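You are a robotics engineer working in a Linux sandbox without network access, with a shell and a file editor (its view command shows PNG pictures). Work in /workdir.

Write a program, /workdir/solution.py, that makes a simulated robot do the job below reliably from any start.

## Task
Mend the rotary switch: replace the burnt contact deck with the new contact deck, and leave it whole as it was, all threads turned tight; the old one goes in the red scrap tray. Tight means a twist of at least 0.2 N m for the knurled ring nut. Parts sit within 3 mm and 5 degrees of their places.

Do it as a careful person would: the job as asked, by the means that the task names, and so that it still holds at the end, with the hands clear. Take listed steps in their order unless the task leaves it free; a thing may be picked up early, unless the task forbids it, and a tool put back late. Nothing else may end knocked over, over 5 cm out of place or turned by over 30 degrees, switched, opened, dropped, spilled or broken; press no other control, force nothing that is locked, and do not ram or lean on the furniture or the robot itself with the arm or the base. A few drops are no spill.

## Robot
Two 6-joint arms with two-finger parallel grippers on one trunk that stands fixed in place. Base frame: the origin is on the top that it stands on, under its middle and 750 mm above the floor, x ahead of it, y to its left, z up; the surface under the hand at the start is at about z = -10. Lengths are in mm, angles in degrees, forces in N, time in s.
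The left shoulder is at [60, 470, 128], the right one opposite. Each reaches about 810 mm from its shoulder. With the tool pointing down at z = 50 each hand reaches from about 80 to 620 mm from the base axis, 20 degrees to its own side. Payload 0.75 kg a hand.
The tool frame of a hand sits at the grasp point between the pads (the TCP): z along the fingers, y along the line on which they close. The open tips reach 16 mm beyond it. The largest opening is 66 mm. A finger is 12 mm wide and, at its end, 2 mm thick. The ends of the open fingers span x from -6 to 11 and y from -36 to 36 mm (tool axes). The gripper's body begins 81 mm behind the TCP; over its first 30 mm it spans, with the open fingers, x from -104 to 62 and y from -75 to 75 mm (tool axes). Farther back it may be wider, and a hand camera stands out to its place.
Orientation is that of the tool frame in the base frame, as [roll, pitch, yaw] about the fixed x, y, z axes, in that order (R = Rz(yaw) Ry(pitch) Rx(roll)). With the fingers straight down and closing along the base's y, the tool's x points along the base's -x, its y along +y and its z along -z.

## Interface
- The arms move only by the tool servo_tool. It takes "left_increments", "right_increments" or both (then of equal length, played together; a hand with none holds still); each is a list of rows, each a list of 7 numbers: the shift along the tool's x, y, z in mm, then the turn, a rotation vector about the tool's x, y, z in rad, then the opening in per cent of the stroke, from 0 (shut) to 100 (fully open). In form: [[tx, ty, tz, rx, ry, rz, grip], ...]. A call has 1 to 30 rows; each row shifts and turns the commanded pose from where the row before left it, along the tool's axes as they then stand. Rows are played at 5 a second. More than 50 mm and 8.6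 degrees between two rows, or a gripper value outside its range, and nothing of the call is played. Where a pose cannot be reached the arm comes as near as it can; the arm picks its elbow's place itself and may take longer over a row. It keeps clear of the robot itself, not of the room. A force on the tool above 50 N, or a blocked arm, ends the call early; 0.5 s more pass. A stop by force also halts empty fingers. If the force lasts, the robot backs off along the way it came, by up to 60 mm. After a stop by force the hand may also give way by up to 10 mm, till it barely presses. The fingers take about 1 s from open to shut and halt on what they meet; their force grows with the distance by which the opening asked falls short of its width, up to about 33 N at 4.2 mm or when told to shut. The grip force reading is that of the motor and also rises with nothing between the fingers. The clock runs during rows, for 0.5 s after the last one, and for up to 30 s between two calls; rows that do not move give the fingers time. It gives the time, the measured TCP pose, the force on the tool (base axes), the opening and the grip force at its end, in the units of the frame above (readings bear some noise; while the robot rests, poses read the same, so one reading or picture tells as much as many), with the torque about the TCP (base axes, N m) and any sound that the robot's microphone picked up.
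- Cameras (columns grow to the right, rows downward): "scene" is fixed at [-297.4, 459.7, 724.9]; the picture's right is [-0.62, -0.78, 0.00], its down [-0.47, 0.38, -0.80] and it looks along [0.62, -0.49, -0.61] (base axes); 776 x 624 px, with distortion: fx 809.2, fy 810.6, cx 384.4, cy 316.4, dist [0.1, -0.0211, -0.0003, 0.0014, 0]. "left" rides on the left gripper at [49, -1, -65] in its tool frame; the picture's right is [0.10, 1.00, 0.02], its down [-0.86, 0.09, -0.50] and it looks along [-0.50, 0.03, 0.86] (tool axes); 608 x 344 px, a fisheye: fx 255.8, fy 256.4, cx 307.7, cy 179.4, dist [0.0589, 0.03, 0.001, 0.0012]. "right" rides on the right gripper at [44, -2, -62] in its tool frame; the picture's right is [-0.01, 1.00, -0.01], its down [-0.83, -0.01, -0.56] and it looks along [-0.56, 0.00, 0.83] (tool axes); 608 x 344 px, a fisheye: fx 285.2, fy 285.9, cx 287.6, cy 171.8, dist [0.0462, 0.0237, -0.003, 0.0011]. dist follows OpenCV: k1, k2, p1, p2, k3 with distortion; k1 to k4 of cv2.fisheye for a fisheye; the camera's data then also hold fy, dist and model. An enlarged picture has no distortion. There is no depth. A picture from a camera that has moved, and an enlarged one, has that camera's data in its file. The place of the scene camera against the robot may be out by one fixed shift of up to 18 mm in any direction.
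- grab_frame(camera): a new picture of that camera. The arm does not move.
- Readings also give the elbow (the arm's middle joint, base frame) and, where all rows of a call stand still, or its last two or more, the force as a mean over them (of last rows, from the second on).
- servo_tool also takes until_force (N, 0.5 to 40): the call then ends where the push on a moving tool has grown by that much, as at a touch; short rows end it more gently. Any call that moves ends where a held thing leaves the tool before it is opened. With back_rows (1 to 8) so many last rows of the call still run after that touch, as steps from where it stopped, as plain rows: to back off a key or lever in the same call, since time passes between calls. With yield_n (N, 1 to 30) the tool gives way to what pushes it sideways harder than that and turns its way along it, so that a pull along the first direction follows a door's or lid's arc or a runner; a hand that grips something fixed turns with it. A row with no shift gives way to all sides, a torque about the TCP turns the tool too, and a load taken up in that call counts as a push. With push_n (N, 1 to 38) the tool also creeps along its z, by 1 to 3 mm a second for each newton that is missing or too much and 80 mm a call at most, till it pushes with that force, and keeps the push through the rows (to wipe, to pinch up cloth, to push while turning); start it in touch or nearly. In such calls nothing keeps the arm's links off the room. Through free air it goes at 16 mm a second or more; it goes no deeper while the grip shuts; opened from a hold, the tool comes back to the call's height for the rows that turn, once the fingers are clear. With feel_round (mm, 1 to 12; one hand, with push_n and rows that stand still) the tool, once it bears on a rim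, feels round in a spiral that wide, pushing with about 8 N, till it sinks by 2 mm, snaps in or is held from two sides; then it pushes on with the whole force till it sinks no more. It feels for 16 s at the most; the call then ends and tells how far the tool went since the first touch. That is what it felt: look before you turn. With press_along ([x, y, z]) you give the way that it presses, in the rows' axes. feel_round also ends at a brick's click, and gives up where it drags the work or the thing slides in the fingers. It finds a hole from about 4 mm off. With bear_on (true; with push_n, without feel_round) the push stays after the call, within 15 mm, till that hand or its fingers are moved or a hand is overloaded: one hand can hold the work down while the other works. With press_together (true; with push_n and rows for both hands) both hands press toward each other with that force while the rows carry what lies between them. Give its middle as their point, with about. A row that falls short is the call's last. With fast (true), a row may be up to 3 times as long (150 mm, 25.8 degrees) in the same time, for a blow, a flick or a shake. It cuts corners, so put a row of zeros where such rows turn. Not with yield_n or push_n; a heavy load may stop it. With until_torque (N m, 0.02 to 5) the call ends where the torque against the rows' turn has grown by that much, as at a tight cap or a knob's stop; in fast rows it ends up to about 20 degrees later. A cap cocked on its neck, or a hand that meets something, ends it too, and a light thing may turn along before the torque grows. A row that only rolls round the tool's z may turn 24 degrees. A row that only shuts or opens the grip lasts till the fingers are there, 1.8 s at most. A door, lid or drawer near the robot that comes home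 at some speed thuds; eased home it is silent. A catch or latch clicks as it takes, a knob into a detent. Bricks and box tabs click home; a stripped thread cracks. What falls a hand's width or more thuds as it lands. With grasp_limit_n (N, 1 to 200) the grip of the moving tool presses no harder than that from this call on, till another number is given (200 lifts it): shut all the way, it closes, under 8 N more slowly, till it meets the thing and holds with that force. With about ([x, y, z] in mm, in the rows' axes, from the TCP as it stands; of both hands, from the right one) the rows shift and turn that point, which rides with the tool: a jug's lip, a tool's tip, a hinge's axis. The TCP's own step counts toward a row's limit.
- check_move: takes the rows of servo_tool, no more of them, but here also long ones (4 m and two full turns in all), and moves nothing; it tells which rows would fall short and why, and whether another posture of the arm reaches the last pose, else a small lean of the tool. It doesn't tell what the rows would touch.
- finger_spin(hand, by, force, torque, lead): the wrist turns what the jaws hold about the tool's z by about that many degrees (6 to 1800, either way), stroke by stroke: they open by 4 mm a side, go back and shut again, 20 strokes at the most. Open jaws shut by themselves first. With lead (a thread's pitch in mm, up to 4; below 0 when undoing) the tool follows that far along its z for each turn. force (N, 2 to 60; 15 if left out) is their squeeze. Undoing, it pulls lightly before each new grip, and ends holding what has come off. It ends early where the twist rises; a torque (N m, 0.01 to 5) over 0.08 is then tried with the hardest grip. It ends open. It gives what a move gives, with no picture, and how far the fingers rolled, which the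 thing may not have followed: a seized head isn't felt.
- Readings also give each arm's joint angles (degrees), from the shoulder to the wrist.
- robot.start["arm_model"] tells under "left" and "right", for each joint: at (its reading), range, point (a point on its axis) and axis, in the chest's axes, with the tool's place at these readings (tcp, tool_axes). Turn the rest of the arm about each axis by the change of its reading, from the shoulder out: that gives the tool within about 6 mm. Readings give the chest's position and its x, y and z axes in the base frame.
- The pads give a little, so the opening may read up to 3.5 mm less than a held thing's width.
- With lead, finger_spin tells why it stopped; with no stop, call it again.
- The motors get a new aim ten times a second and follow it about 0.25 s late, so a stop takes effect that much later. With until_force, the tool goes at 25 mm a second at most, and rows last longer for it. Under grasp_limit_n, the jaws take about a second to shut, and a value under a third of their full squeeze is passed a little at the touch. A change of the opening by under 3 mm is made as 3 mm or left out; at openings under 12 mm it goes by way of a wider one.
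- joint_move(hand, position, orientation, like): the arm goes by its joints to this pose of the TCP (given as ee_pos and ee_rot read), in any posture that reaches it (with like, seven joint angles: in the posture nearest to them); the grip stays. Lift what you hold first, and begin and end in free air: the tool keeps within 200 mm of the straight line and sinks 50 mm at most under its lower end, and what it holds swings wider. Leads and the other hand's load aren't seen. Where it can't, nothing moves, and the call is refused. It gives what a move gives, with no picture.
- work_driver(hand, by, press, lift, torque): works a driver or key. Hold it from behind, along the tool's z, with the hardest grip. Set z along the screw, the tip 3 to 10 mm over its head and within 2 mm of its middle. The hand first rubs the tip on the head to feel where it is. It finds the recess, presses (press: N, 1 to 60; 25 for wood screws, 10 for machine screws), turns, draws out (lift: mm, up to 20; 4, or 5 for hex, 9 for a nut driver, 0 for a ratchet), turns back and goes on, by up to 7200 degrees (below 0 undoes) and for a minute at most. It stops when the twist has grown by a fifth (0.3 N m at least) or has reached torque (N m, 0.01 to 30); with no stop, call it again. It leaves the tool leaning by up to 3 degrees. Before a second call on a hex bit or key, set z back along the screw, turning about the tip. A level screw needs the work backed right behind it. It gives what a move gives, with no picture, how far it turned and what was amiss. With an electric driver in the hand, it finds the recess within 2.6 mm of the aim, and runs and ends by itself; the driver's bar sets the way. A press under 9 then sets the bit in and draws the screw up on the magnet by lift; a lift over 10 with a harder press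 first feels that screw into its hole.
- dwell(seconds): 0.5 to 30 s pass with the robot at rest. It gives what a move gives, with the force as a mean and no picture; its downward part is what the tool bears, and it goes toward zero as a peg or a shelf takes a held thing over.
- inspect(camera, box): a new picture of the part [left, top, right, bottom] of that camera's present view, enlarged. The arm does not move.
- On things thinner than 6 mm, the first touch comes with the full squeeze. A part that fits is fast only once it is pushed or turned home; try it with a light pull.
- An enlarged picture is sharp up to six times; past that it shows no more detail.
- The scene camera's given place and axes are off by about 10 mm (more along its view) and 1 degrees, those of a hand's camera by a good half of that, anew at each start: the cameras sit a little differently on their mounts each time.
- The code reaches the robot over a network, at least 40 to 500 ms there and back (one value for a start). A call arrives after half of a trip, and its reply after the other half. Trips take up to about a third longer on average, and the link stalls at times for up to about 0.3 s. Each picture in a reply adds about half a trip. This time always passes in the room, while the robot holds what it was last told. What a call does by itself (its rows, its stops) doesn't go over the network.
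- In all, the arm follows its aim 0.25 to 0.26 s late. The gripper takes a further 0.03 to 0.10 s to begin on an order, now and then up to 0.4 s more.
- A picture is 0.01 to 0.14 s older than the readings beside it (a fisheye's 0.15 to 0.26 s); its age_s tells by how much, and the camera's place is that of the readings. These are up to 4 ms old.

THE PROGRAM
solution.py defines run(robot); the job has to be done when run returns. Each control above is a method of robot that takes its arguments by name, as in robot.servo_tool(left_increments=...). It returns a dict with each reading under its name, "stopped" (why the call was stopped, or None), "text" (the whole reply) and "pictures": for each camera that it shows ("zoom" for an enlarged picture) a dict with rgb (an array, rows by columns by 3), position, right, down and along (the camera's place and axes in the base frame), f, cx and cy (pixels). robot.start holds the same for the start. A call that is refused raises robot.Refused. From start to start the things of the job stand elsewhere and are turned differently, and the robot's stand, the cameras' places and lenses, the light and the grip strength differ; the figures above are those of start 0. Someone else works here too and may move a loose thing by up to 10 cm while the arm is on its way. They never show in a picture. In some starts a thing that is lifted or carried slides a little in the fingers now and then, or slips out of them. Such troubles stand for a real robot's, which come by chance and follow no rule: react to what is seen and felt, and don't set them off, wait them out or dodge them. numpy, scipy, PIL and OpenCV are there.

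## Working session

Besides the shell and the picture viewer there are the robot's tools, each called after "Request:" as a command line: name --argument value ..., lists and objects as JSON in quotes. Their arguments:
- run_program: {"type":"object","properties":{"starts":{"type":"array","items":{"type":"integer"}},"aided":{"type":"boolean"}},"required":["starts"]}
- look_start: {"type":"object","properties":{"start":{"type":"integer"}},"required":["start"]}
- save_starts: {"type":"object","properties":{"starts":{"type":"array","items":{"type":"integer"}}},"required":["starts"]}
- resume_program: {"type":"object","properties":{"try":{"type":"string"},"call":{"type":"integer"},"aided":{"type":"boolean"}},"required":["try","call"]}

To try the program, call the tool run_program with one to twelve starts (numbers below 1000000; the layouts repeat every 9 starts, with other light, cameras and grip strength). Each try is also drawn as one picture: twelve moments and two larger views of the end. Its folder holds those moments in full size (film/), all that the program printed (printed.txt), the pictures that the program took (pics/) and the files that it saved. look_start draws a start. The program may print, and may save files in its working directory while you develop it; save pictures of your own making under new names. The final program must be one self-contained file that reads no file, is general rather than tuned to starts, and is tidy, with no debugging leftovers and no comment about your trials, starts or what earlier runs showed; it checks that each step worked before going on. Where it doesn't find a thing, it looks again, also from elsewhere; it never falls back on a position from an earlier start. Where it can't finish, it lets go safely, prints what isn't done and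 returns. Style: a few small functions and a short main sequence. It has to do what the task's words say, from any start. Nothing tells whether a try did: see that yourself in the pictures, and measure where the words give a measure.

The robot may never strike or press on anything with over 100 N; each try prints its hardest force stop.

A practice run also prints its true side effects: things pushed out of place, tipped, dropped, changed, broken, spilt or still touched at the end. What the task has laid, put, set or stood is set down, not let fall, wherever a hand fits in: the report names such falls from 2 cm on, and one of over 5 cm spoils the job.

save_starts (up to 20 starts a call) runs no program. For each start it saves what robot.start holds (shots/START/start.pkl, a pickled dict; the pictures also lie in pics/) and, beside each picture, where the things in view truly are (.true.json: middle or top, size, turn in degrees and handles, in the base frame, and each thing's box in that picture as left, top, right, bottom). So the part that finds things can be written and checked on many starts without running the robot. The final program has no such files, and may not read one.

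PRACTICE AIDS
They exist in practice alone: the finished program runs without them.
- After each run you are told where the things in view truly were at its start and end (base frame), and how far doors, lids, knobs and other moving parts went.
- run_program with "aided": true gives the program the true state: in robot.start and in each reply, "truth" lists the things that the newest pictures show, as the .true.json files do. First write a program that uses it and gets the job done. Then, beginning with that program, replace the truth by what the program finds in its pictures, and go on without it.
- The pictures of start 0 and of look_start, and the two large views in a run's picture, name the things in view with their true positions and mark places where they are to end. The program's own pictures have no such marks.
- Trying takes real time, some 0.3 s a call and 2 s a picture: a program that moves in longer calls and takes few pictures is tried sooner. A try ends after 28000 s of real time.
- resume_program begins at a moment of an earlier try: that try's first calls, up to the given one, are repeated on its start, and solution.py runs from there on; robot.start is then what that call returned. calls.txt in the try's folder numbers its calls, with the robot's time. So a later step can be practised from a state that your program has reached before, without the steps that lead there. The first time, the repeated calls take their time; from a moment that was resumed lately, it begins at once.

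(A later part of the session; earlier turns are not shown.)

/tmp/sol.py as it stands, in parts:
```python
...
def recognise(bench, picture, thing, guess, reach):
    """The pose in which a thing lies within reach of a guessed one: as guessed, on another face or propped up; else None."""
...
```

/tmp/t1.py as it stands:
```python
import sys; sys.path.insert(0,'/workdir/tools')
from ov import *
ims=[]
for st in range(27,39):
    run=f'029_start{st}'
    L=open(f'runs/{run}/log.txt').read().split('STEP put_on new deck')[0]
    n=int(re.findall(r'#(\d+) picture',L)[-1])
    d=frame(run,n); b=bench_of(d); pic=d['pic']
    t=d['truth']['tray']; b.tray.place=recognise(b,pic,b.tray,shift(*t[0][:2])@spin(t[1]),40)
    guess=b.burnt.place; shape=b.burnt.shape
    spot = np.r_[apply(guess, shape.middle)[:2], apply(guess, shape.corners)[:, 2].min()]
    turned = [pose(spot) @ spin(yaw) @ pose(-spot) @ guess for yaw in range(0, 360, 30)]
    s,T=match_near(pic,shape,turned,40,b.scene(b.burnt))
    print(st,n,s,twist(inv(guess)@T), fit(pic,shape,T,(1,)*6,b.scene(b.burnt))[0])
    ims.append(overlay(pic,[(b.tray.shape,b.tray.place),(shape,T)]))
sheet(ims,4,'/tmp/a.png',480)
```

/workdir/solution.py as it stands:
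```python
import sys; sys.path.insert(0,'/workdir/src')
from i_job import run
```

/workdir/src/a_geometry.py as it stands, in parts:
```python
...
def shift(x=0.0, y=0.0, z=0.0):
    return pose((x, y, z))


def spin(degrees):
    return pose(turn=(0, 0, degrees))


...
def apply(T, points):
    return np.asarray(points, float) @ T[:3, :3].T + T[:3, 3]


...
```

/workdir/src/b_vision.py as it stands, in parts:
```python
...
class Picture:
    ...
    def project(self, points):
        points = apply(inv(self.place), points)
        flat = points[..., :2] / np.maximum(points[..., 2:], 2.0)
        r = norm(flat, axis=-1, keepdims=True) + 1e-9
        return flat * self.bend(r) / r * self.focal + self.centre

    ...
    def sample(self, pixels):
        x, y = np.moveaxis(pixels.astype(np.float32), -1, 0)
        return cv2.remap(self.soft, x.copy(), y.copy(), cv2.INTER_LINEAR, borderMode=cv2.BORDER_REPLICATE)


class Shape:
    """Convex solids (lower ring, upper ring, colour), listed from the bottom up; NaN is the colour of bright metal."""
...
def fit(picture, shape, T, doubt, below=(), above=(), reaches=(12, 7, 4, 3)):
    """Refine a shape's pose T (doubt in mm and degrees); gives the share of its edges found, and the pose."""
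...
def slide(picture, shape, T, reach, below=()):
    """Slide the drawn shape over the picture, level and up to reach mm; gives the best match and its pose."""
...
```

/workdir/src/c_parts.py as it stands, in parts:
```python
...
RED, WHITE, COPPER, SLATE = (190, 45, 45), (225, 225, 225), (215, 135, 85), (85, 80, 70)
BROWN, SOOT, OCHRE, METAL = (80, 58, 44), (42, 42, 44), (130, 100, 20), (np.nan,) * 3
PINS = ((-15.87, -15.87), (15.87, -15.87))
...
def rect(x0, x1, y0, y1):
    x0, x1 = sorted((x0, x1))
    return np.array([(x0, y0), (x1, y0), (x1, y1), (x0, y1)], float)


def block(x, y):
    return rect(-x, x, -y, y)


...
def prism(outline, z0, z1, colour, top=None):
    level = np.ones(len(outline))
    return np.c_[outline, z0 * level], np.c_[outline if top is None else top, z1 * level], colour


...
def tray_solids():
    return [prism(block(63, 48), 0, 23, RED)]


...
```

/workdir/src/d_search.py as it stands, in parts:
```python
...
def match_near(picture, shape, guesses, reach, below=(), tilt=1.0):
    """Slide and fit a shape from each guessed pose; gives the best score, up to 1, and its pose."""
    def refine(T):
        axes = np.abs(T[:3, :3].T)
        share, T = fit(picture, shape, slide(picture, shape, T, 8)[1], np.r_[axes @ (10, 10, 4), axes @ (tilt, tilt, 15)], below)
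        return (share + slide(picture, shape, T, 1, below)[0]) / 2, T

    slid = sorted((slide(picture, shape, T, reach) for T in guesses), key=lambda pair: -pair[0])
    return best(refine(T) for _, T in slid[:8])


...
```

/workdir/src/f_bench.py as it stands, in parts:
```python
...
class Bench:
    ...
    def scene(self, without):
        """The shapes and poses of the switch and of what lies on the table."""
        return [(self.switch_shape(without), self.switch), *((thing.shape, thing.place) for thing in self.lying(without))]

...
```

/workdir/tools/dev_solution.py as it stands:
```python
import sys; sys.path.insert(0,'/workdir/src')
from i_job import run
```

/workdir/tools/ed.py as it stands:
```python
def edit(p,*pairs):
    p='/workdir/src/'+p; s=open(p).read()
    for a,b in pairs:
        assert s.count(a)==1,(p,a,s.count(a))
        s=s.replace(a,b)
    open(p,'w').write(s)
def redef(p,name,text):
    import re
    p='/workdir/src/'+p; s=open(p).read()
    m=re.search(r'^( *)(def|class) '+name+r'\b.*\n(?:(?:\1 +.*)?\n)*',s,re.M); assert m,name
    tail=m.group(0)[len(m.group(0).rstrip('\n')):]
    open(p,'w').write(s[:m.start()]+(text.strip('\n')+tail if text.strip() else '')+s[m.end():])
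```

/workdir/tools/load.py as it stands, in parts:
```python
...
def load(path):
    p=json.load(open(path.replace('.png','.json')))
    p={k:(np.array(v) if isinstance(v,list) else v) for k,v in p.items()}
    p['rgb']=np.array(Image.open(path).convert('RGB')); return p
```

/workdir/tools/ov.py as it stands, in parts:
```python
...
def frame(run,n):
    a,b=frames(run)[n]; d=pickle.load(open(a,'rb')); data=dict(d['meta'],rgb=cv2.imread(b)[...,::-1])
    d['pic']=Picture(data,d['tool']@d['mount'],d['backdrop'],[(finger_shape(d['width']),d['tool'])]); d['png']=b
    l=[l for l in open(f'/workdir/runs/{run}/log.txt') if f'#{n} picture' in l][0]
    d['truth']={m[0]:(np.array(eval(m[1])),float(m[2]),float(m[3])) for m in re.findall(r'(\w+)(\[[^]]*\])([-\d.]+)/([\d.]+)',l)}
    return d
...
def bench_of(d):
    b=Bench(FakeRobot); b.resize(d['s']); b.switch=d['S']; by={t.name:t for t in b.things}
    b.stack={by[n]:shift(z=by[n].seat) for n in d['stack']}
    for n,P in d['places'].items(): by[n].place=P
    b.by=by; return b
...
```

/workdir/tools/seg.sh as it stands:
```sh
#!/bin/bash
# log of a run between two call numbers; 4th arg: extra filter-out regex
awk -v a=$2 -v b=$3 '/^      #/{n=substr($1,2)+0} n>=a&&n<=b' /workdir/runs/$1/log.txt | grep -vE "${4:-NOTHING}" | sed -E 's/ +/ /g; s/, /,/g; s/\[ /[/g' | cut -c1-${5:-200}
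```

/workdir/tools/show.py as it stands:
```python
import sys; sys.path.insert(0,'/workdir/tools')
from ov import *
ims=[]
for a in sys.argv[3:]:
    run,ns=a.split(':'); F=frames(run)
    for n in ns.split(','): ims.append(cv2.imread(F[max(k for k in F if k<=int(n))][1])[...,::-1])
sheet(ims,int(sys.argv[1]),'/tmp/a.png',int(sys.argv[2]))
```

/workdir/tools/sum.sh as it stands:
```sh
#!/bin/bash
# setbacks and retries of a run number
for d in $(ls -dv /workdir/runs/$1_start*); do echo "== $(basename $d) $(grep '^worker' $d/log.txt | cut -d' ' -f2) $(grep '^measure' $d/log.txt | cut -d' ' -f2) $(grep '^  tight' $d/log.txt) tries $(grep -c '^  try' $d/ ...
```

View /tmp/a.png

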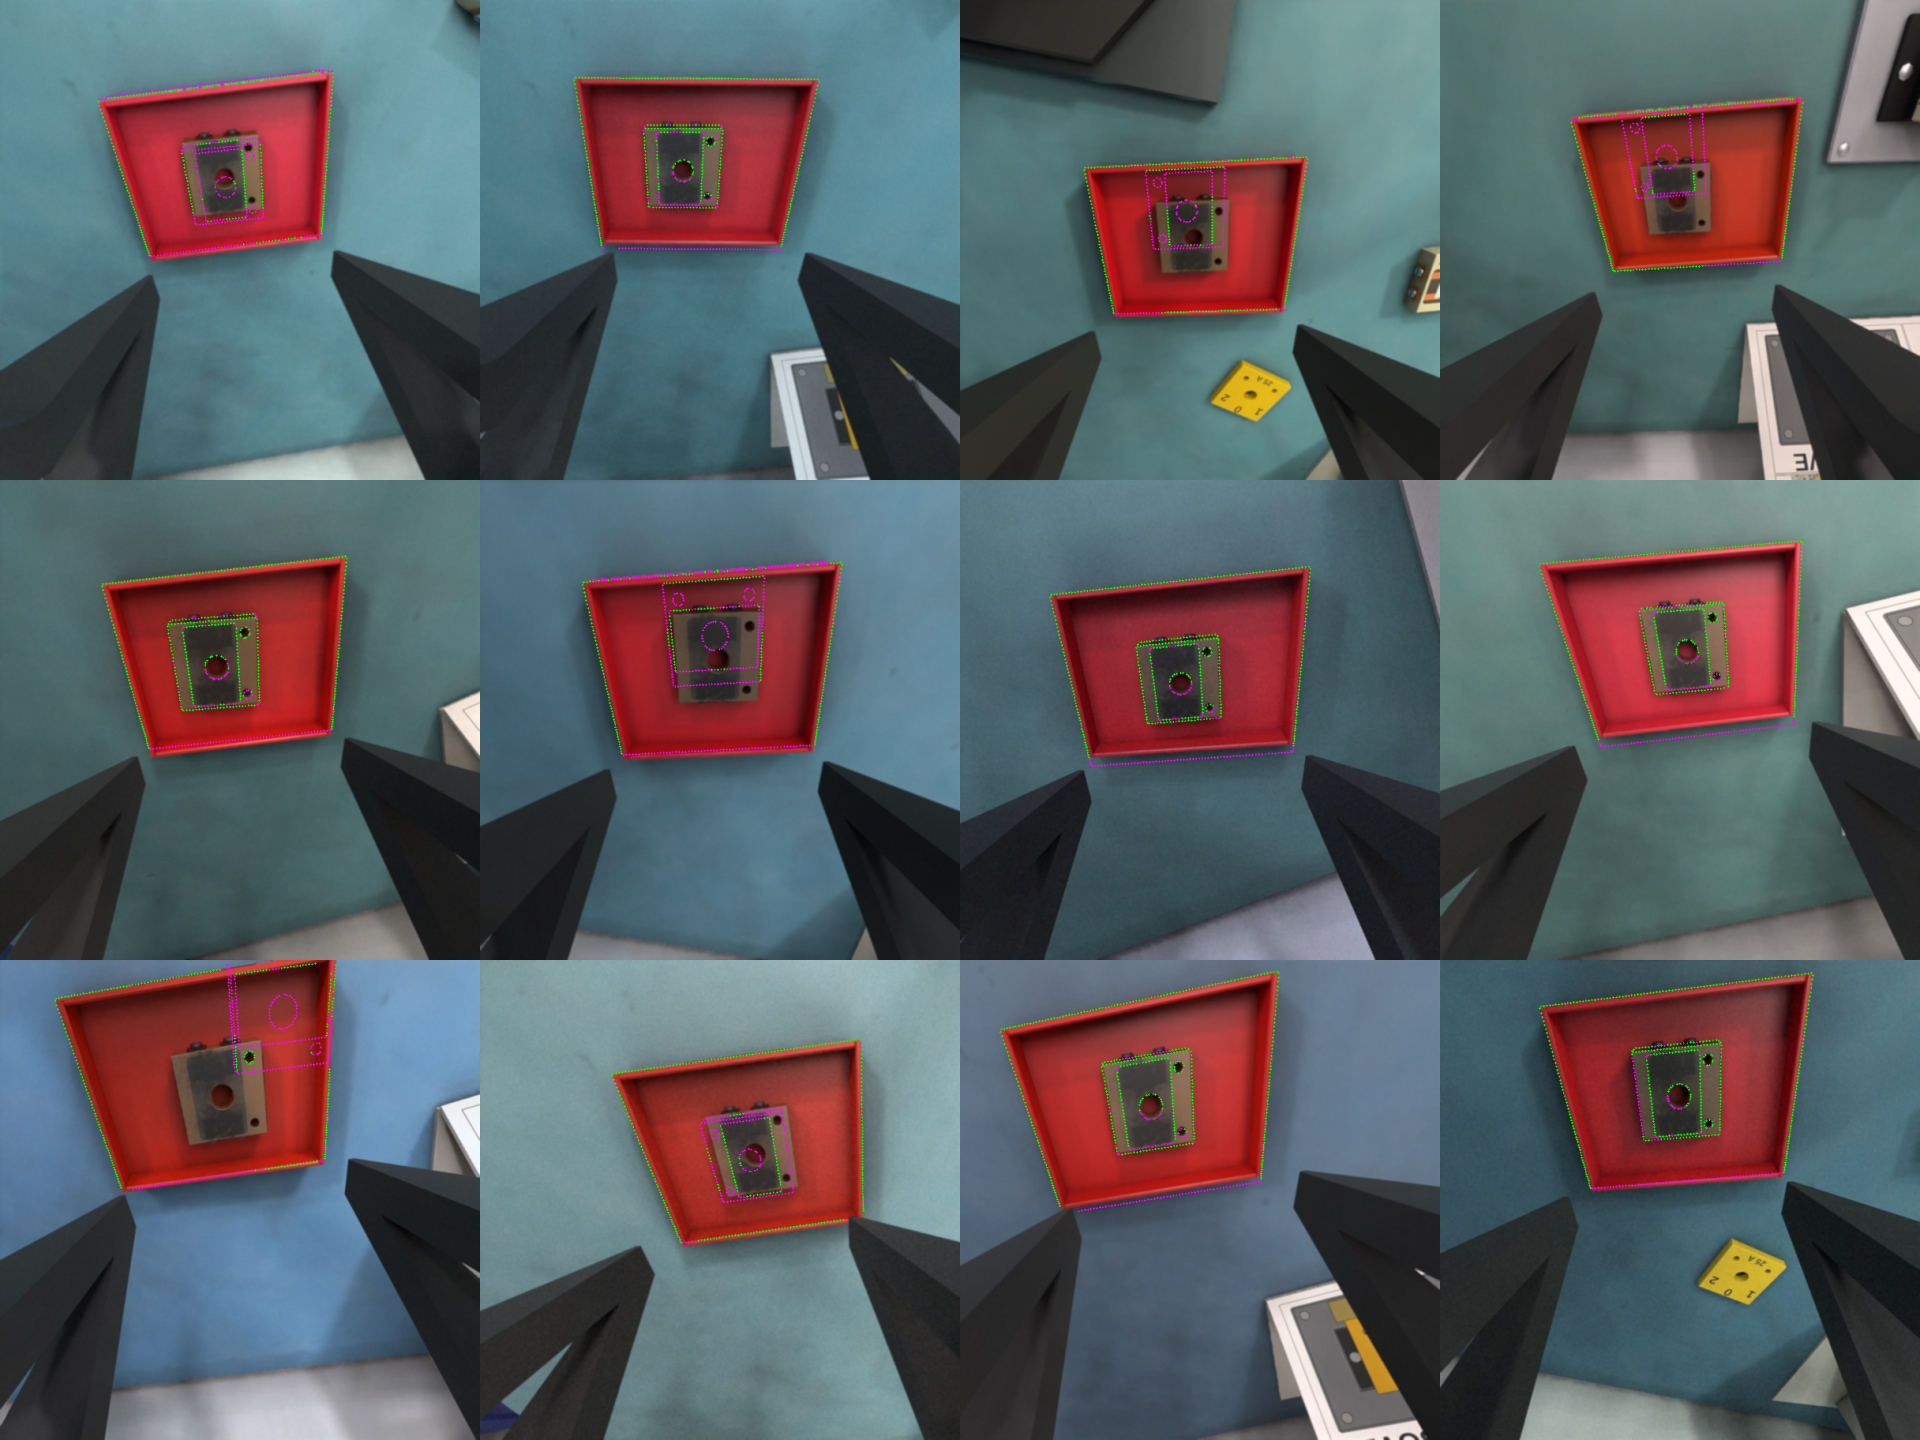

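```bash
cd /workdir && python - <<'E'
import sys; sys.path.insert(0,'tools')
from ed import *
edit('d_search.py',("slide(picture, shape, T, 8)[1], np.r_[axes @ (10, 10, 4), axes @ (tilt, tilt, 15)], below)","slide(picture, shape, T, 8, below)[1], doubt, below)"),
("        axes = np.abs(T[:3, :3].T)\n","        axes = np.abs(T[:3, :3].T)\n        doubt = np.r_[axes @ (10, 10, 4), axes @ (tilt, tilt, 15)]\n"),
("slide(picture, shape, T, reach) for T","slide(picture, shape, T, reach, below) for T"))
E
time python /tmp/t1.py | grep -v "seen scrap"
```

```text
27 367 0.7393217099749524 [-1.42  0.32 -2.56 -0.06  0.33  0.33] 0.7521739130434782
28 373 0.7267762058311038 [ 0.63  5.22 -1.03 -0.03  0.15  0.07] 0.7361702127659574
29 324 0.7002256752149155 [ 0.25  0.3  -3.98 -0.11  0.15  0.13] 0.7671232876712328
30 441 0.7307359149478411 [-3.93  5.04 -2.57 -0.08 -0.01 -0.47] 0.7311320754716981
31 353 0.7612948544578407 [-0.93  5.94 -1.49 -0.08  0.07 -0.51] 0.7946768060836502
32 365 0.718517624007331 [ 2.45 -0.57 -4.83 -0.16 -0.7  -0.9 ] 0.762962962962963
33 331 0.7945955538552655 [-2.45  3.35 -1.5  -0.08  0.48  0.17] 0.8305785123966942
34 339 0.7520964884082315 [ 0.3   0.52 -1.4  -0.04 -0.33 -0.35] 0.7943548387096774
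35 369 0.7070203700005362 [-1.15 -3.12 -3.97 -0.06  0.21  0.39] 0.8194945848375451
36 352 0.5988682211651976 [-1.12  0.44 -4.26 -0.07 -0.02  0.11] 0.6016260162601627
37 355 0.7268853377412867 [ 0.92 -1.3  -2.78 -0.1   0.14 -0.13] 0.7888888888888889
38 337 0.7030204465066581 [-0.41 -5.26 -3.86 -0.15 -0.01 -0.21] 0.8082706766917294
real	0m6.156s
user	0m6.281s
sys	0m0.088s
```

```bash
cd /workdir && cat > /tmp/t2.py <<'E'
import sys; sys.path.insert(0,'/workdir/tools')
from ov import *
import c_parts, g_finding
g_finding.log=lambda *a:None
D=[]
for st in range(27,39):
    run=f'029_start{st}'
    L=open(f'runs/{run}/log.txt').read().split('STEP put_on new deck')[0]
    n=int(re.findall(r'#(\d+) picture',L)[-1]); D.append(frame(run,n))
def tray(x,y,h,w):
    return [prism(block(x,y),0,2,RED),*(prism(o,2,h,RED) for k in (-1,1) for o in (rect(k*(x-w),k*x,-y,y),rect(-x,x,*sorted((k*(y-w),k*y)))))]
for name,sol in [('old',tray_solids()),*[(a,tray(*a)) for a in [(63,48,23,3),(63,48,23,2),(63,47,23,3),(63,48,20,3),(63,48,26,3)]]]:
    out=[]
    for d in D:
        t=d['truth']['tray']; G=shift(*t[0][:2])@spin(t[1]); sh=Shape(sol)
        s,T=match_near(d['pic'],sh,[G],40); out.append((s,fit(d['pic'],sh,T,(1,)*6)[0],T[2,3]))
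    print(name); print(np.array(out).T)
cols=[]
for d in D:
    b=bench_of(d); t=d['truth']['tray']; pic=d['pic']; b.tray.place=recognise(b,pic,b.tray,shift(*t[0][:2])@spin(t[1]),40)
    T=match_near(pic,b.burnt.shape,[b.burnt.place],40,b.scene(b.burnt))[1]
    c=pic.sample(pic.project(apply(T,[[(0,-17,15),(0,19,15),(13,0,15),(0,32,0)]])))[0]; cols.append(np.r_[c.ravel(),pic.backdrop])
print(np.array(cols).round())
E
python /tmp/t2.py; grep -h -A12 '"scrap tray\|tray' shots/3/pics/*scene*.true.json | head -30
```

```text
old
[[ 0.65  0.73  0.8   0.67  0.66  0.71  0.7   0.69  0.78  0.84  0.73  0.71]
 [ 0.61  0.77  0.87  0.71  0.76  0.76  0.73  0.74  0.85  0.98  0.78  0.77]
 [-1.45  3.26 -0.54  5.52 -7.05 -2.15  1.09  6.24 -8.62 -0.91  2.19 -0.56]]
(63, 48, 23, 3)
[[ 0.61  0.6   0.61  0.65  0.53  0.58  0.64  0.57  0.62  0.69  0.64  0.55]
 [ 0.5   0.53  0.56  0.63  0.56  0.51  0.64  0.53  0.54  0.67  0.61  0.47]
 [-1.15  3.44  0.85  5.99 -6.88 -1.63  1.28  6.28 -7.7  -0.79  2.54  1.97]]
(63, 48, 23, 2)
[[ 0.56  0.51  0.59  0.55  0.38  0.56  0.57  0.55  0.53  0.6   0.53  0.55]
 [ 0.47  0.36  0.55  0.51  0.3   0.44  0.48  0.48  0.43  0.51  0.43  0.49]
 [-1.63  0.56 -0.3   3.52 -7.52  3.85  0.98  5.21 -5.36 -0.98 -0.34 -0.46]]
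(63, 47, 23, 3)
[[ 0.65  0.66  0.57  0.62  0.42  0.5   0.64  0.55  0.58  0.65  0.69  0.55]
 [ 0.68  0.65  0.52  0.61  0.39  0.57  0.62  0.49  0.47  0.6   0.73  0.5 ]
 [-1.41  3.23 -0.03  6.14 -7.1  -1.29  1.26  6.3  -0.57 -0.79  1.76 -0.44]]
(63, 48, 20, 3)
[[ 0.59  0.6   0.58  0.64  0.43  0.59  0.64  0.61  0.62  0.7   0.64  0.59]
 [ 0.59  0.53  0.52  0.61  0.39  0.53  0.62  0.57  0.55  0.69  0.6   0.57]
 [ 1.79  6.39  3.92  8.96 -3.95  1.34  4.23  9.31 -4.34  2.18  5.32  2.91]]
(63, 48, 26, 3)
[[ 0.62  0.61  0.64  0.68  0.54  0.6   0.61  0.59  0.62  0.7   0.63  0.57]
 [ 0.51  0.56  0.64  0.69  0.57  0.49  0.57  0.56  0.56  0.7   0.6   0.52]
 [-4.32  0.47 -1.8   3.03 -9.88  2.43 -1.8   3.33 -8.2  -3.8  -0.54 -0.88]]
[[135. 109.  81. 122. 100.  74.  56.  57.  56. 194.  49.  63. 104. 135. 160.]
 [116.  97.  82. 108.  91.  77.  50.  52.  55. 166.  47.  54.  93. 131. 138.]
 [119.  92.  64. 102.  79.  54.  45.  43.  38. 114.  29.  30. 104. 140. 154.]
 [119.  90.  70. 113.  87.  68.  47.  43.  42. 167.  49.  32.  88. 141. 137.]
 [113.  83.  62. 110.  81.  60.  45.  41.  39. 168.  37.  35.  68.  96.  95.]
 [ 97.  79.  64.  91.  75.  59.  44.  43.  43. 134.  34.  39. 100. 148. 169.]
 [ 98.  79.  70.  88.  72.  64.  41.  40.  43. 146.  37.  48.  87. 115. 129.]
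 [141. 109.  89. 133. 102.  83.  68.  63.  61. 210.  62.  73. 114. 153. 160.]
 [131. 100.  77. 111.  86.  69.  53.  52.  52. 141.  42.  35. 108. 138. 169.]
 [134. 101.  79. 126.  94.  75.  55.  54.  52. 160.  51.  43. 121. 157. 158.]
 [141. 107.  86. 130. 100.  80.  65.  61.  61. 188.  51.  48.  87. 101. 115.]
 [102.  87.  71.  85.  73.  58.  45.  45.  43. 107.  33.  37.  67.  97. 113.]]
{"time_s": 0.0, "things": [{"name": "new contact deck", "centre": [114.0, -14.0, 5.0], "size": [50.0, 45.0, 15.0], "yaw": -70.0, "tilt": 0, "foot_top_z": [-2.0, 13.0], "box": [403, 371, 435, 403]}, {"name": "scale plate", "centre": [305.0, 25.0, 65.0], "size": [54.0, 54.0, 8.0], "yaw": -102.0, "tilt": 0, "foot_top_z": [61.0, 70.0], "box": [358, 275, 388, 306]}, {"name": "knurled ring nut", "centre": [305.0, 25.0, 75.0], "size": [28.0, 28.0, 10.0], "yaw": 155.0, "tilt": 0, "foot_top_z": [70.0, 80.0], "box": [365, 282, 380, 296]}, {"name": "pointer knob", "centre": [306.0, 25.0, 94.0], "size": [20.0, 45.0, 25.0], "yaw": -102.0, "tilt": 0, "foot_top_z": [82.0, 107.0], "box": [367, 273, 378, 298]}, {"name": "burnt contact deck", "centre": [305.0, 25.0, 54.0], "size": [50.0, 45.0, 15.0], "yaw": -102.0, "tilt": 0, "foot_top_z": [46.0, 61.0]}, {"name": "red scrap tray", "top": [335.0, -136.0, 2.0], "size": [121.0, 90.0], "yaw": -99.0}, {"name": "red scrap tray", "centre": [335.0, -136.0, 10.0], "size": [129.0, 98.0, 24.0], "yaw": -99.0, "tilt": 0, "foot_top_z": [-2.0, 22.0], "box": [413, 234, 485, 291]}, {"name": "switch leaflet", "centre": [592.0, 64.0, 121.0], "size": [390.0, 179.0, 246.0], "yaw": -100.0, "tilt": 0, "foot_top_z": [-2.0, 244.0], "box": [173, 59, 419, 221]}]}
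```

```bash
cd /workdir && python - <<'E'
import json,glob,numpy as np
S=[]
for i in range(58):
    t=json.load(open(glob.glob(f'shots/{i}/pics/*scene*.true.json')[0]))['things']
    S.append([x['size'] for x in t if 'tray' in x['name'] and 'centre' in x][0])
S=np.array(S); print(S[:18].tolist()); print(S.min(0),S.max(0),S.mean(0),(S[:,0]/S[:,1]).min(),(S[:,0]/S[:,1]).max())
E
```

```text
[[126.0, 99.0, 22.0], [128.0, 94.0, 23.0], [126.0, 98.0, 22.0], [129.0, 98.0, 24.0], [122.0, 98.0, 22.0], [123.0, 98.0, 22.0], [129.0, 93.0, 23.0], [130.0, 93.0, 24.0], [122.0, 94.0, 23.0], [126.0, 99.0, 22.0], [128.0, 94.0, 23.0], [126.0, 98.0, 22.0], [129.0, 98.0, 24.0], [122.0, 98.0, 22.0], [123.0, 98.0, 22.0], [129.0, 93.0, 23.0], [130.0, 93.0, 24.0], [122.0, 94.0, 23.0]]
[122.  93.  22.] [130.  99.  24.] [126.18965517  96.18965517  22.77586207] 1.2448979591836735 1.3978494623655915
```

```bash
cd /workdir && python - <<'E'
import sys; sys.path.insert(0,'tools')
from ed import *
edit('c_parts.py',("(80, 58, 44), (42, 42, 44)","(112, 90, 70), (48, 46, 46)"))
E
python /tmp/t1.py | grep -v "seen scrap"; cp tools/dev_solution.py solution.py
```

```text
27 367 0.8322772401830425 [-1.4   0.45 -3.02 -0.03  0.12  0.4 ] 0.8739130434782608
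28 373 0.8035027755688189 [ 0.48  5.17 -2.34 -0.06  0.14 -0.02] 0.8283261802575107
29 324 0.778259809684316 [ 0.12  0.42 -5.2  -0.06  0.09  0.16] 0.8348623853211009
30 441 0.8084384447052365 [-3.88  5.06 -2.83 -0.13 -0.15 -0.8 ] 0.8160377358490566
31 353 0.8388698328272136 [-1.09  6.07 -3.07  0.08 -0.01 -0.67] 0.8697318007662835
32 365 0.8014328885255693 [ 2.36 -0.52 -5.8  -0.07 -0.7  -0.92] 0.8252788104089219
33 331 0.8569241642951966 [-2.79  3.39 -3.4  -0.1   0.63  0.16] 0.9083333333333333
34 339 0.8360529300595119 [ 0.18  0.59 -4.04  0.08 -0.35 -0.37] 0.8938775510204081
35 369 0.7929671562236289 [-1.3  -3.13 -4.72 -0.07  0.36  0.41] 0.8804347826086957
36 352 0.8101729452610016 [-1.01  0.31 -2.97 -0.06  0.15  0.09] 0.8709677419354839
37 355 0.8168713908070482 [ 0.84 -1.39 -4.25 -0.09  0.04 -0.1 ] 0.8917910447761194
38 337 0.7903791750377079 [-0.52 -5.22 -4.83 -0.09 -0.05 -0.19] 0.8490566037735849
```

Request:
run_program --starts '[39,40,41,42]' --aided true

```text
start 39: the program ran to its end; ended at 854 s after 605 calls; force stops 0; side effects: none; picture: runs/030_start39/film.png
truly, at the start (base frame, mm): new contact deck middle [114.0, -14.0, 5.0], turned -70.0 degrees; scale plate middle [305.0, 25.0, 65.0], turned -102.0 degrees; knurled ring nut middle [305.0, 25.0, 75.0], turned 155.0 degrees; pointer knob middle [306.0, 25.0, 94.0], turned -102.0 degrees; burnt contact deck middle [305.0, 25.0, 54.0], turned -102.0 degrees; red scrap tray top [335.0, -136.0, 2.0], turned -99.0 degrees; red scrap tray middle [335.0, -136.0, 10.0], turned -99.0 degrees; switch leaflet middle [592.0, 64.0, 121.0], turned -100.0 degrees
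truly, at the end (base frame, mm): new contact deck middle [109.0, -2.0, 5.0], turned -70.0 degrees; scale plate middle [165.0, 153.0, 2.0], turned -75.0 degrees; knurled ring nut middle [311.0, 213.0, 3.0], turned 105.0 degrees; pointer knob middle [243.0, 165.0, 10.0], turned -150.0 degrees; burnt contact deck middle [330.0, -139.0, 9.0], turned 168.0 degrees; red scrap tray top [335.0, -136.0, 2.0], turned -99.0 degrees; red scrap tray middle [335.0, -136.0, 10.0], turned -99.0 degrees; switch leaflet middle [592.0, 64.0, 121.0], turned -100.0 degrees
Stopped: the fingers missed the new deck. Not done: put_on new deck, put_on scale plate, screw_on ring nut, put_on knob

start 40: the program ran to its end; ended at 943 s after 607 calls; force stops 0; side effects: none; picture: runs/030_start40/film.png
truly, at the start (base frame, mm): new contact deck middle [176.0, -25.0, 2.0], turned -53.0 degrees; scale plate middle [240.0, 93.0, 66.0], turned -76.0 degrees; knurled ring nut middle [240.0, 93.0, 77.0], turned 163.0 degrees; pointer knob middle [240.0, 94.0, 97.0], turned -76.0 degrees; burnt contact deck middle [240.0, 93.0, 54.0], turned -76.0 degrees; red scrap tray top [369.0, -160.0, -2.0], turned -91.0 degrees; switch leaflet middle [440.0, 226.0, 132.0], turned -71.0 degrees; red scrap tray middle [369.0, -160.0, 5.0], turned -91.0 degrees
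truly, at the end (base frame, mm): new contact deck middle [176.0, -25.0, 2.0], turned -53.0 degrees; scale plate middle [313.0, 166.0, 3.0], turned -46.0 degrees; knurled ring nut middle [171.0, 202.0, -1.0], turned 120.0 degrees; pointer knob middle [244.0, 237.0, 8.0], turned -136.0 degrees; burnt contact deck middle [82.0, 33.0, 2.0], turned -78.0 degrees; red scrap tray top [369.0, -160.0, -2.0], turned -91.0 degrees; switch leaflet middle [440.0, 226.0, 132.0], turned -71.0 degrees; red scrap tray middle [369.0, -160.0, 5.0], turned -91.0 degrees
Stopped: the fingers missed the burnt deck. Not done: scrap burnt deck, put_on new deck, put_on scale plate, screw_on ring nut, put_on knob

start 41: the program ran to its end; ended at 900 s after 714 calls; force stops 0; side effects: none; picture: runs/030_start41/film.png
truly, at the start (base frame, mm): new contact deck middle [133.0, -4.0, 2.0], turned -87.0 degrees; scale plate middle [298.0, 71.0, 64.0], turned -86.0 degrees; knurled ring nut middle [298.0, 71.0, 75.0], turned -127.0 degrees; pointer knob middle [298.0, 71.0, 94.0], turned -86.0 degrees; burnt contact deck middle [298.0, 71.0, 52.0], turned -86.0 degrees; red scrap tray top [392.0, -260.0, -2.0], turned -68.0 degrees; switch leaflet middle [498.0, 184.0, 132.0], turned -69.0 degrees; red scrap tray middle [392.0, -260.0, 5.0], turned -68.0 degrees
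truly, at the end (base frame, mm): new contact deck middle [298.0, 71.0, 52.0], turned -86.0 degrees; scale plate middle [298.0, 71.0, 64.0], turned -86.0 degrees; knurled ring nut middle [298.0, 71.0, 74.0], turned -51.0 degrees; pointer knob middle [298.0, 71.0, 94.0], turned -87.0 degrees; burnt contact deck middle [387.0, -260.0, 6.0], turned -159.0 degrees; red scrap tray top [392.0, -260.0, -2.0], turned -68.0 degrees; red scrap tray middle [392.0, -260.0, 5.0], turned -68.0 degrees; switch leaflet middle [499.0, 184.0, 132.0], turned -70.0 degrees

start 42: the program ran to its end; ended at 1007 s after 766 calls; force stops 0; side effects: none; picture: runs/030_start42/film.png
truly, at the start (base frame, mm): new contact deck middle [200.0, -138.0, 4.0], turned -80.0 degrees; scale plate middle [310.0, 11.0, 64.0], turned -101.0 degrees; knurled ring nut middle [310.0, 11.0, 73.0], turned 38.0 degrees; pointer knob middle [311.0, 11.0, 93.0], turned -101.0 degrees; burnt contact deck middle [310.0, 11.0, 52.0], turned -101.0 degrees; red scrap tray top [435.0, -273.0, 0.0], turned -128.0 degrees; switch leaflet middle [477.0, 76.0, 134.0], turned -100.0 degrees; red scrap tray middle [435.0, -273.0, 8.0], turned -128.0 degrees
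truly, at the end (base frame, mm): new contact deck middle [310.0, 10.0, 52.0], turned -102.0 degrees; scale plate middle [310.0, 10.0, 64.0], turned -102.0 degrees; knurled ring nut middle [310.0, 11.0, 73.0], turned -144.0 degrees; pointer knob middle [311.0, 11.0, 93.0], turned -102.0 degrees; burnt contact deck middle [438.0, -278.0, 8.0], turned 142.0 degrees; red scrap tray top [435.0, -273.0, 0.0], turned -128.0 degrees; red scrap tray middle [435.0, -273.0, 8.0], turned -128.0 degrees; switch leaflet middle [476.0, 76.0, 134.0], turned -99.0 degrees
```

```bash
cd /workdir && tools/sum.sh 030; for r in 030_start39 030_start40; do grep -E "^(pick|STEP|put_down|SETB|  gripped|  seen|lead)" runs/$r/log.txt | sed -E 's/ +/ /g' | cut -c1-150 | tail -n +14 | head -36; echo; done
```

```text
== 030_start39 left 1.01  tries 0
#392 put_on new deck | SETBACK the fingers missed the new deck
#409 put_on new deck | SETBACK the fingers missed the new deck
#428 put_on new deck | SETBACK the fingers missed the new deck
#448 put_on new deck | SETBACK the fingers missed the new deck
#465 put_on new deck | SETBACK the fingers missed the new deck
#482 put_on new deck | SETBACK the fingers missed the new deck
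#502 put_on new deck | SETBACK the fingers missed the new deck
#531 put_on new deck | SETBACK the fingers missed the new deck
#564 put_on new deck | SETBACK the fingers missed the new deck
#596 put_on new deck | SETBACK the fingers missed the new deck
== 030_start40 left 1.06  tries 0
#324 scrap burnt deck | SETBACK the burnt deck is not where it was
#364 scrap burnt deck | SETBACK the fingers missed the burnt deck
#393 scrap burnt deck | SETBACK the fingers missed the burnt deck
#427 scrap burnt deck | SETBACK the fingers missed the burnt deck
#460 scrap burnt deck | SETBACK the fingers missed the burnt deck
#489 scrap burnt deck | SETBACK the fingers missed the burnt deck
#517 scrap burnt deck | SETBACK the fingers missed the burnt deck
#544 scrap burnt deck | SETBACK the fingers missed the burnt deck
#571 scrap burnt deck | SETBACK the fingers missed the burnt deck
#598 scrap burnt deck | SETBACK the fingers missed the burnt deck
== 030_start41 left 1.03   tight 0.43 0.05 0.36 tries 4
== 030_start42 left 0.98   tight 0.38 0.05 0.32 tries 4
#345 put_on new deck | SETBACK the new deck is not where it was
#585 screw_on ring nut | SETBACK the ring nut is not seated
STEP take_off scale plate
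pick left scale plate -0.0 0.0 0.3 [ 297.84 15.8 64.04 -0. -0. -102.71]
 gripped 53.1 54.38 [-0.79 0. -2.68 0.35 0.15 0.06]
put_down left scale plate [155.98 139.99 0.15 -0.27 0.21 -74.6 ] 0.32
STEP scrap burnt deck
pick right burnt deck 180.0 0.0 0.1 [ 297.84 15.8 48.97 -0. -0. -102.71]
 gripped 43.8 44.87 [-0.63 -0.46 -0.24 -0.13 0.12 -0.16]
 seen scrap tray 0.89 [ 4.16 -10.78 5.32 -0.89 -0.53 -0.86]
put_down right burnt deck [ 328.55 -152.38 4. 0. 0. 170.62] 0.0
 seen scrap tray 0.86 [-0.63 -0.9 -1.27 -0.16 -0.5 0.16]
 seen burnt deck 0.83 [ 2.86 -0.85 1.58 0.01 -0.07 -3.86]
STEP put_on new deck
pick left new deck -90.0 0.0 1.38 [102.39 -20.85 1.38 0.02 0.13 -70.36]
 seen new deck 0.88 [ 0.81 -2.97 0.14 -1.08 0.84 -0.11]
 seen new deck 0.89 [ 0.59 0.88 0.58 -0.1 0.22 0.24]
 gripped 48.6 44.87 [-0.48 0.7 -0.85 0.09 -0.06 0.08]
SETBACK the fingers missed the new deck
STEP put_on new deck
pick left new deck -90.0 0.0 1.38 [100.92 -22.88 2.07 -0.35 1.79 -70.23]
 seen new deck 0.88 [-1.71 -0.8 -0.13 -0. 0.09 -0.32]
 seen new deck 0.89 [ 0.64 0.37 -0.18 -0.04 -0.09 0.23]
 gripped 48.6 44.87 [-0.11 0.04 -0.57 0.09 -0.2 0.18]
SETBACK the fingers missed the new deck
STEP put_on new deck
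pick left new deck -90.0 0.0 1.38 [100.14 -22.01 1.79 -0.39 1.81 -70.32]
 seen new deck 0.88 [-3.51 -0.27 -0.14 0.03 0.13 -0.05]
 seen new deck 0.87 [ 1.06 0.79 0.14 -0.04 -0.06 0.16]
 gripped 48.6 44.87 [-0.32 -0.51 0.71 0.25 0.3 -0.11]
SETBACK the fingers missed the new deck
STEP put_on new deck
pick left new deck -90.0 0.0 1.38 [ 99.8 -19.53 1.83 -0.35 1.88 -70.21]
 seen new deck 0.88 [-0.53 -0.48 -0.01 0.08 -0. -0.44]
 seen new deck 0.89 [ 0.85 0.73 -0.09 -0.11 0. 0.26]
 gripped 48.6 44.87 [-0.66 0.42 -1.5 -0.15 -0.33 -0.06]
SETBACK the fingers missed the new deck
STEP put_on new deck

STEP scrap burnt deck
pick left burnt deck -0.0 0.0 0.08 [235.24 94.79 51.45 0. 0. -76.08]
 gripped 47.2 47.14 [-0.13 -0.63 -0.49 0.01 0.07 0.02]
put_down left burnt deck [144.05 44.01 0.17 0.34 -0.27 -74.72] 0.4
pick right burnt deck 180.0 0.0 0.2 [143.05 47.99 1.09 0.53 -0.04 -74.57]
 seen burnt deck 0.74 [-2.92 -0.14 -0.2 0.06 -0.35 1.26]
 seen more (0,) 0.76 [142.14 50.77 0.9 ] 0.49
 seen burnt deck 0.31 [ 1.48 -54.45 1.13 0.23 -0.75 -60.93]
 seen more (0,) 0.34 [96.44 29.46 23.3 ] 90.21
 seen more (20, 45) 0.36 [96.44 29.46 23.3 ] 90.21
SETBACK the burnt deck is not where it was
STEP scrap burnt deck
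lead burnt deck [142.14 50.77 0. ] left 0.52
 seen burnt deck 0.66 [-60.71 -12.67 2.21 0.23 -0.01 -77.96]
 seen more (0,) 0.68 [81.43 38.1 2.21] 0.22
pick right burnt deck 90.0 20.0 1.66 [ 81.43 38.1 2.21 0.23 -0.01 -77.96]
 seen burnt deck 0.54 [ 3.39 -0.33 -7.01 0.18 -0.58 -178.23]
 seen more (0,) 0.69 [77.89 34.18 -4.31] 2.21
 seen burnt deck 0.73 [ 1.65 -0.34 -0.9 -0.05 0.05 0.37]
 seen more (0,) 0.75 [77.93 32.53 -5.27] 2.28
 gripped 52.6 47.14 [-0.04 0.82 -1.45 0.04 -0.09 -0.03]
SETBACK the fingers missed the burnt deck
STEP scrap burnt deck
pick right burnt deck 90.0 20.0 1.66 [ 77.93 32.53 -5.27 0.8 2.32 -75.73]
 seen burnt deck 0.67 [-0.72 -0.05 0.25 -0.21 0.05 -0.32]
 seen more (0,) 0.69 [77.71 33.21 -4.99] 2.4
 seen burnt deck 0.7 [ 0.82 -0. -0.34 0.33 0.01 0.33]
 seen more (0,) 0.72 [77.89 32.42 -5.37] 2.3
 gripped 52.6 47.14 [ 1.79 -0.09 -1.57 -0.04 -0.01 0.04]
SETBACK the fingers missed the burnt deck
STEP scrap burnt deck
pick right burnt deck 90.0 20.0 1.66 [ 77.89 32.42 -5.37 0.94 2.29 -75.73]
 seen burnt deck 0.67 [-0.6 0.42 0.37 0.06 0.18 -0.3 ]
 seen more (0,) 0.69 [78.16 33.09 -4.98] 2.45
 seen burnt deck 0.72 [ 0.92 -0.66 -0.24 0.01 -0.17 0.4 ]
 seen more (0,) 0.74 [77.84 31.79 -5.14] 0.96
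```

```bash
cd /workdir && grep -n "picture" runs/030_start39/log.txt | awk '{print $2}' | tr '\n' ' '; echo; grep -n "picture" runs/030_start40/log.txt | awk '{print $2}' | tr '\n' ' '; echo; tools/seg.sh 030_start42 520 640 "glide|creep|#[0-9]+ [lr] " 230;  python tools/show.py 3 608 030_start39:380,388 030_start40:350,360 030_start42:585,570
```

```text
#4 #7 #12 #15 #19 #22 #25 #28 #31 #34 #37 #40 #44 #47 #50 #53 #56 #59 #61 #68 #74 #77 #80 #83 #86 #89 #92 #95 #98 #101 #104 #107 #110 #113 #116 #119 #124 #132 #137 #150 #155 #174 #229 #231 #237 #240 #259 #264 #283 #286 #303 #308 #326 #331 #345 #350 #354 #369 #371 #379 #385 #402 #405 #419 #422 #438 #441 #458 #461 #475 #478 #492 #495 #516 #521 #543 #547 #576 #584 
#4 #7 #12 #15 #19 #22 #25 #28 #31 #34 #37 #40 #44 #47 #50 #53 #56 #59 #61 #68 #74 #77 #80 #83 #86 #89 #92 #95 #100 #103 #117 #122 #143 #189 #191 #197 #200 #216 #221 #241 #244 #258 #263 #279 #282 #295 #300 #319 #324 #338 #346 #350 #376 #380 #405 #412 #439 #443 #472 #475 #501 #505 #529 #533 #556 #559 #583 #587 
 #523 picture deck[310.0,10.0,52.0]-102.0/0 plat[310.0,10.0,64.0]-102.0/0 nut[181.0,138.0,1.0]16.0/0 knob[265.0,152.0,9.0]-152.0/0 burnt[438.0,-278.0,8.0]142.0/0 tray[435.0,-273.0,8.0]-128.0/0
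 switch 0.88 [0.41 -1.01 -0.23 0.02 -0.49 0.14]
 #525 picture deck[310.0,10.0,52.0]-102.0/0 plat[310.0,10.0,64.0]-102.0/0 nut[181.0,138.0,1.0]16.0/0 knob[265.0,152.0,9.0]-152.0/0 burnt[438.0,-278.0,8.0]142.0/0 tray[435.0,-273.0,8.0]-128.0/0
 spindle scale plate 0.8 [0.12 0.03 0.42 0.14 -0.28 -0.78]
 print 0.09 2016
STEP screw_on ring nut
 #529 picture deck[310.0,10.0,52.0]-102.0/0 plat[310.0,10.0,64.0]-102.0/0 nut[181.0,138.0,1.0]16.0/0 knob[265.0,152.0,9.0]-152.0/0 burnt[438.0,-278.0,8.0]142.0/0 tray[435.0,-273.0,8.0]-128.0/0
 switch 0.91 [0.22 -0.02 0.11 -0.01 -0.09 0.04]
pick left ring nut 30.0 0.0 0.15 [180. 138.95 -3. 0.03 -0.54 -104.58]
 #535 picture deck[310.0,10.0,52.0]-102.0/0 plat[310.0,10.0,64.0]-102.0/0 nut[181.0,138.0,1.0]16.0/0 knob[265.0,152.0,9.0]-152.0/0 burnt[438.0,-278.0,8.0]142.0/0 tray[435.0,-273.0,8.0]-128.0/0
 seen ring nut 0.86 [-0.56 -0.69 0.33 -0.01 0.23 0.22]
 #538 picture deck[310.0,10.0,52.0]-102.0/0 plat[310.0,10.0,64.0]-102.0/0 nut[181.0,138.0,1.0]16.0/0 knob[265.0,152.0,9.0]-152.0/0 burnt[438.0,-278.0,8.0]142.0/0 tray[435.0,-273.0,8.0]-128.0/0
 seen ring nut 0.81 [-0.44 0.23 0.2 0.1 0.3 -0.57]
 gripped 26.6 26.36 [-0.43 -3.62 0.2 0.35 -0.14 0.21]
 #552 picture deck[310.0,10.0,52.0]-102.0/0 plat[310.0,10.0,64.0]-102.0/0 nut[185.0,139.0,23.0]17.0/0 knob[265.0,152.0,9.0]-152.0/0 burnt[438.0,-278.0,8.0]142.0/0 tray[435.0,-273.0,8.0]-128.0/0
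 held ring nut 0.92 moved [0.24 0.43 -0.88 0.02 0.06 0. ] in tool [1.15 0.25 17.09] w 26.6
 #557 picture deck[310.0,10.0,52.0]-102.0/0 plat[310.0,10.0,64.0]-102.0/0 nut[310.0,12.0,108.0]81.0/1 knob[265.0,152.0,9.0]-152.0/0 burnt[438.0,-278.0,8.0]142.0/0 tray[435.0,-273.0,8.0]-128.0/0
 held ring nut 0.91 moved [0.06 -0.01 0.17 -0.21 0.02 0. ] in tool [1.17 0.19 16.91] w 26.6
 #564 picture deck[310.0,10.0,52.0]-102.0/0 plat[310.0,10.0,64.0]-102.0/0 nut[309.0,9.0,102.0]81.0/0 knob[265.0,152.0,9.0]-152.0/0 burnt[438.0,-278.0,8.0]142.0/0 tray[435.0,-273.0,8.0]-128.0/0
 held ring nut 0.88 moved [0. -0.24 0.37 -0.37 0.03 -0. ] in tool [1.4 0.19 16.55] w 26.6
 try 0 [0. 0.] [0.66 0.05 84.62 -0. -0.07 0.14]
 down [0.42 0.56 80.61 0.2 -0.27 0.13] 76.69 [7.7 -11.2 18.2]
 down [-1.34 1.19 74.51 0.29 0.14 0.03] 76.69 [8.2 -15.6 15.8]
 #583 picture deck[310.0,10.0,52.0]-102.0/0 plat[310.0,10.0,64.0]-102.0/0 nut[310.0,11.0,79.0]81.0/0 knob[265.0,152.0,9.0]-152.0/0 burnt[438.0,-278.0,8.0]142.0/0 tray[435.0,-273.0,8.0]-128.0/0
 switch 0.85 [-0.19 -0.11 0. -0.03 0.06 -0.1 ]
 #585 picture deck[310.0,10.0,52.0]-102.0/0 plat[310.0,10.0,64.0]-102.0/0 nut[310.0,11.0,79.0]81.0/0 knob[265.0,152.0,9.0]-152.0/0 burnt[438.0,-278.0,8.0]142.0/0 tray[435.0,-273.0,8.0]-128.0/0
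 spindle ring nut 0.61 [-0.49 -1.23 8.67 0.28 -0.01 -0.02]
 spindle ring nut 0.61 [-0.49 -1.23 8.67 0.28 -0.01 -0.02]
SETBACK the ring nut is not seated
STEP screw_on ring nut
 #595 picture deck[310.0,10.0,52.0]-102.0/0 plat[310.0,10.0,64.0]-102.0/0 nut[310.0,11.0,79.0]81.0/0 knob[265.0,152.0,9.0]-152.0/0 burnt[438.0,-278.0,8.0]142.0/0 tray[435.0,-273.0,8.0]-128.0/0
 switch 0.87 [0.19 0.13 -0.2 0.16 -0.06 0.08]
 #597 picture deck[310.0,10.0,52.0]-102.0/0 plat[310.0,10.0,64.0]-102.0/0 nut[310.0,11.0,79.0]81.0/0 knob[265.0,152.0,9.0]-152.0/0 burnt[438.0,-278.0,8.0]142.0/0 tray[435.0,-273.0,8.0]-128.0/0
 spindle ring nut 0.57 [-0.49 -0.75 7.76 0.19 -0.02 0.14]
 spindle ring nut 0.57 [-0.49 -0.75 7.76 0.19 -0.02 0.14]
 stroke 0.05 25.0 [-0.4 1.83 89.69]
 stroke 0.05 25.0 [-1.05 0.99 90.29]
 stroke 0.05 25.0 [-1.06 0.48 89.09]
 stroke 0.04 24.6 [-0.8 1.25 91.29]
 stroke 0.03 25.0 [-1.19 0.66 88.69]
 stroke 0.06 25.0 [-0.81 1.35 90.49]
 stroke 0.06 25.0 [-0.64 1.48 90.79]
```

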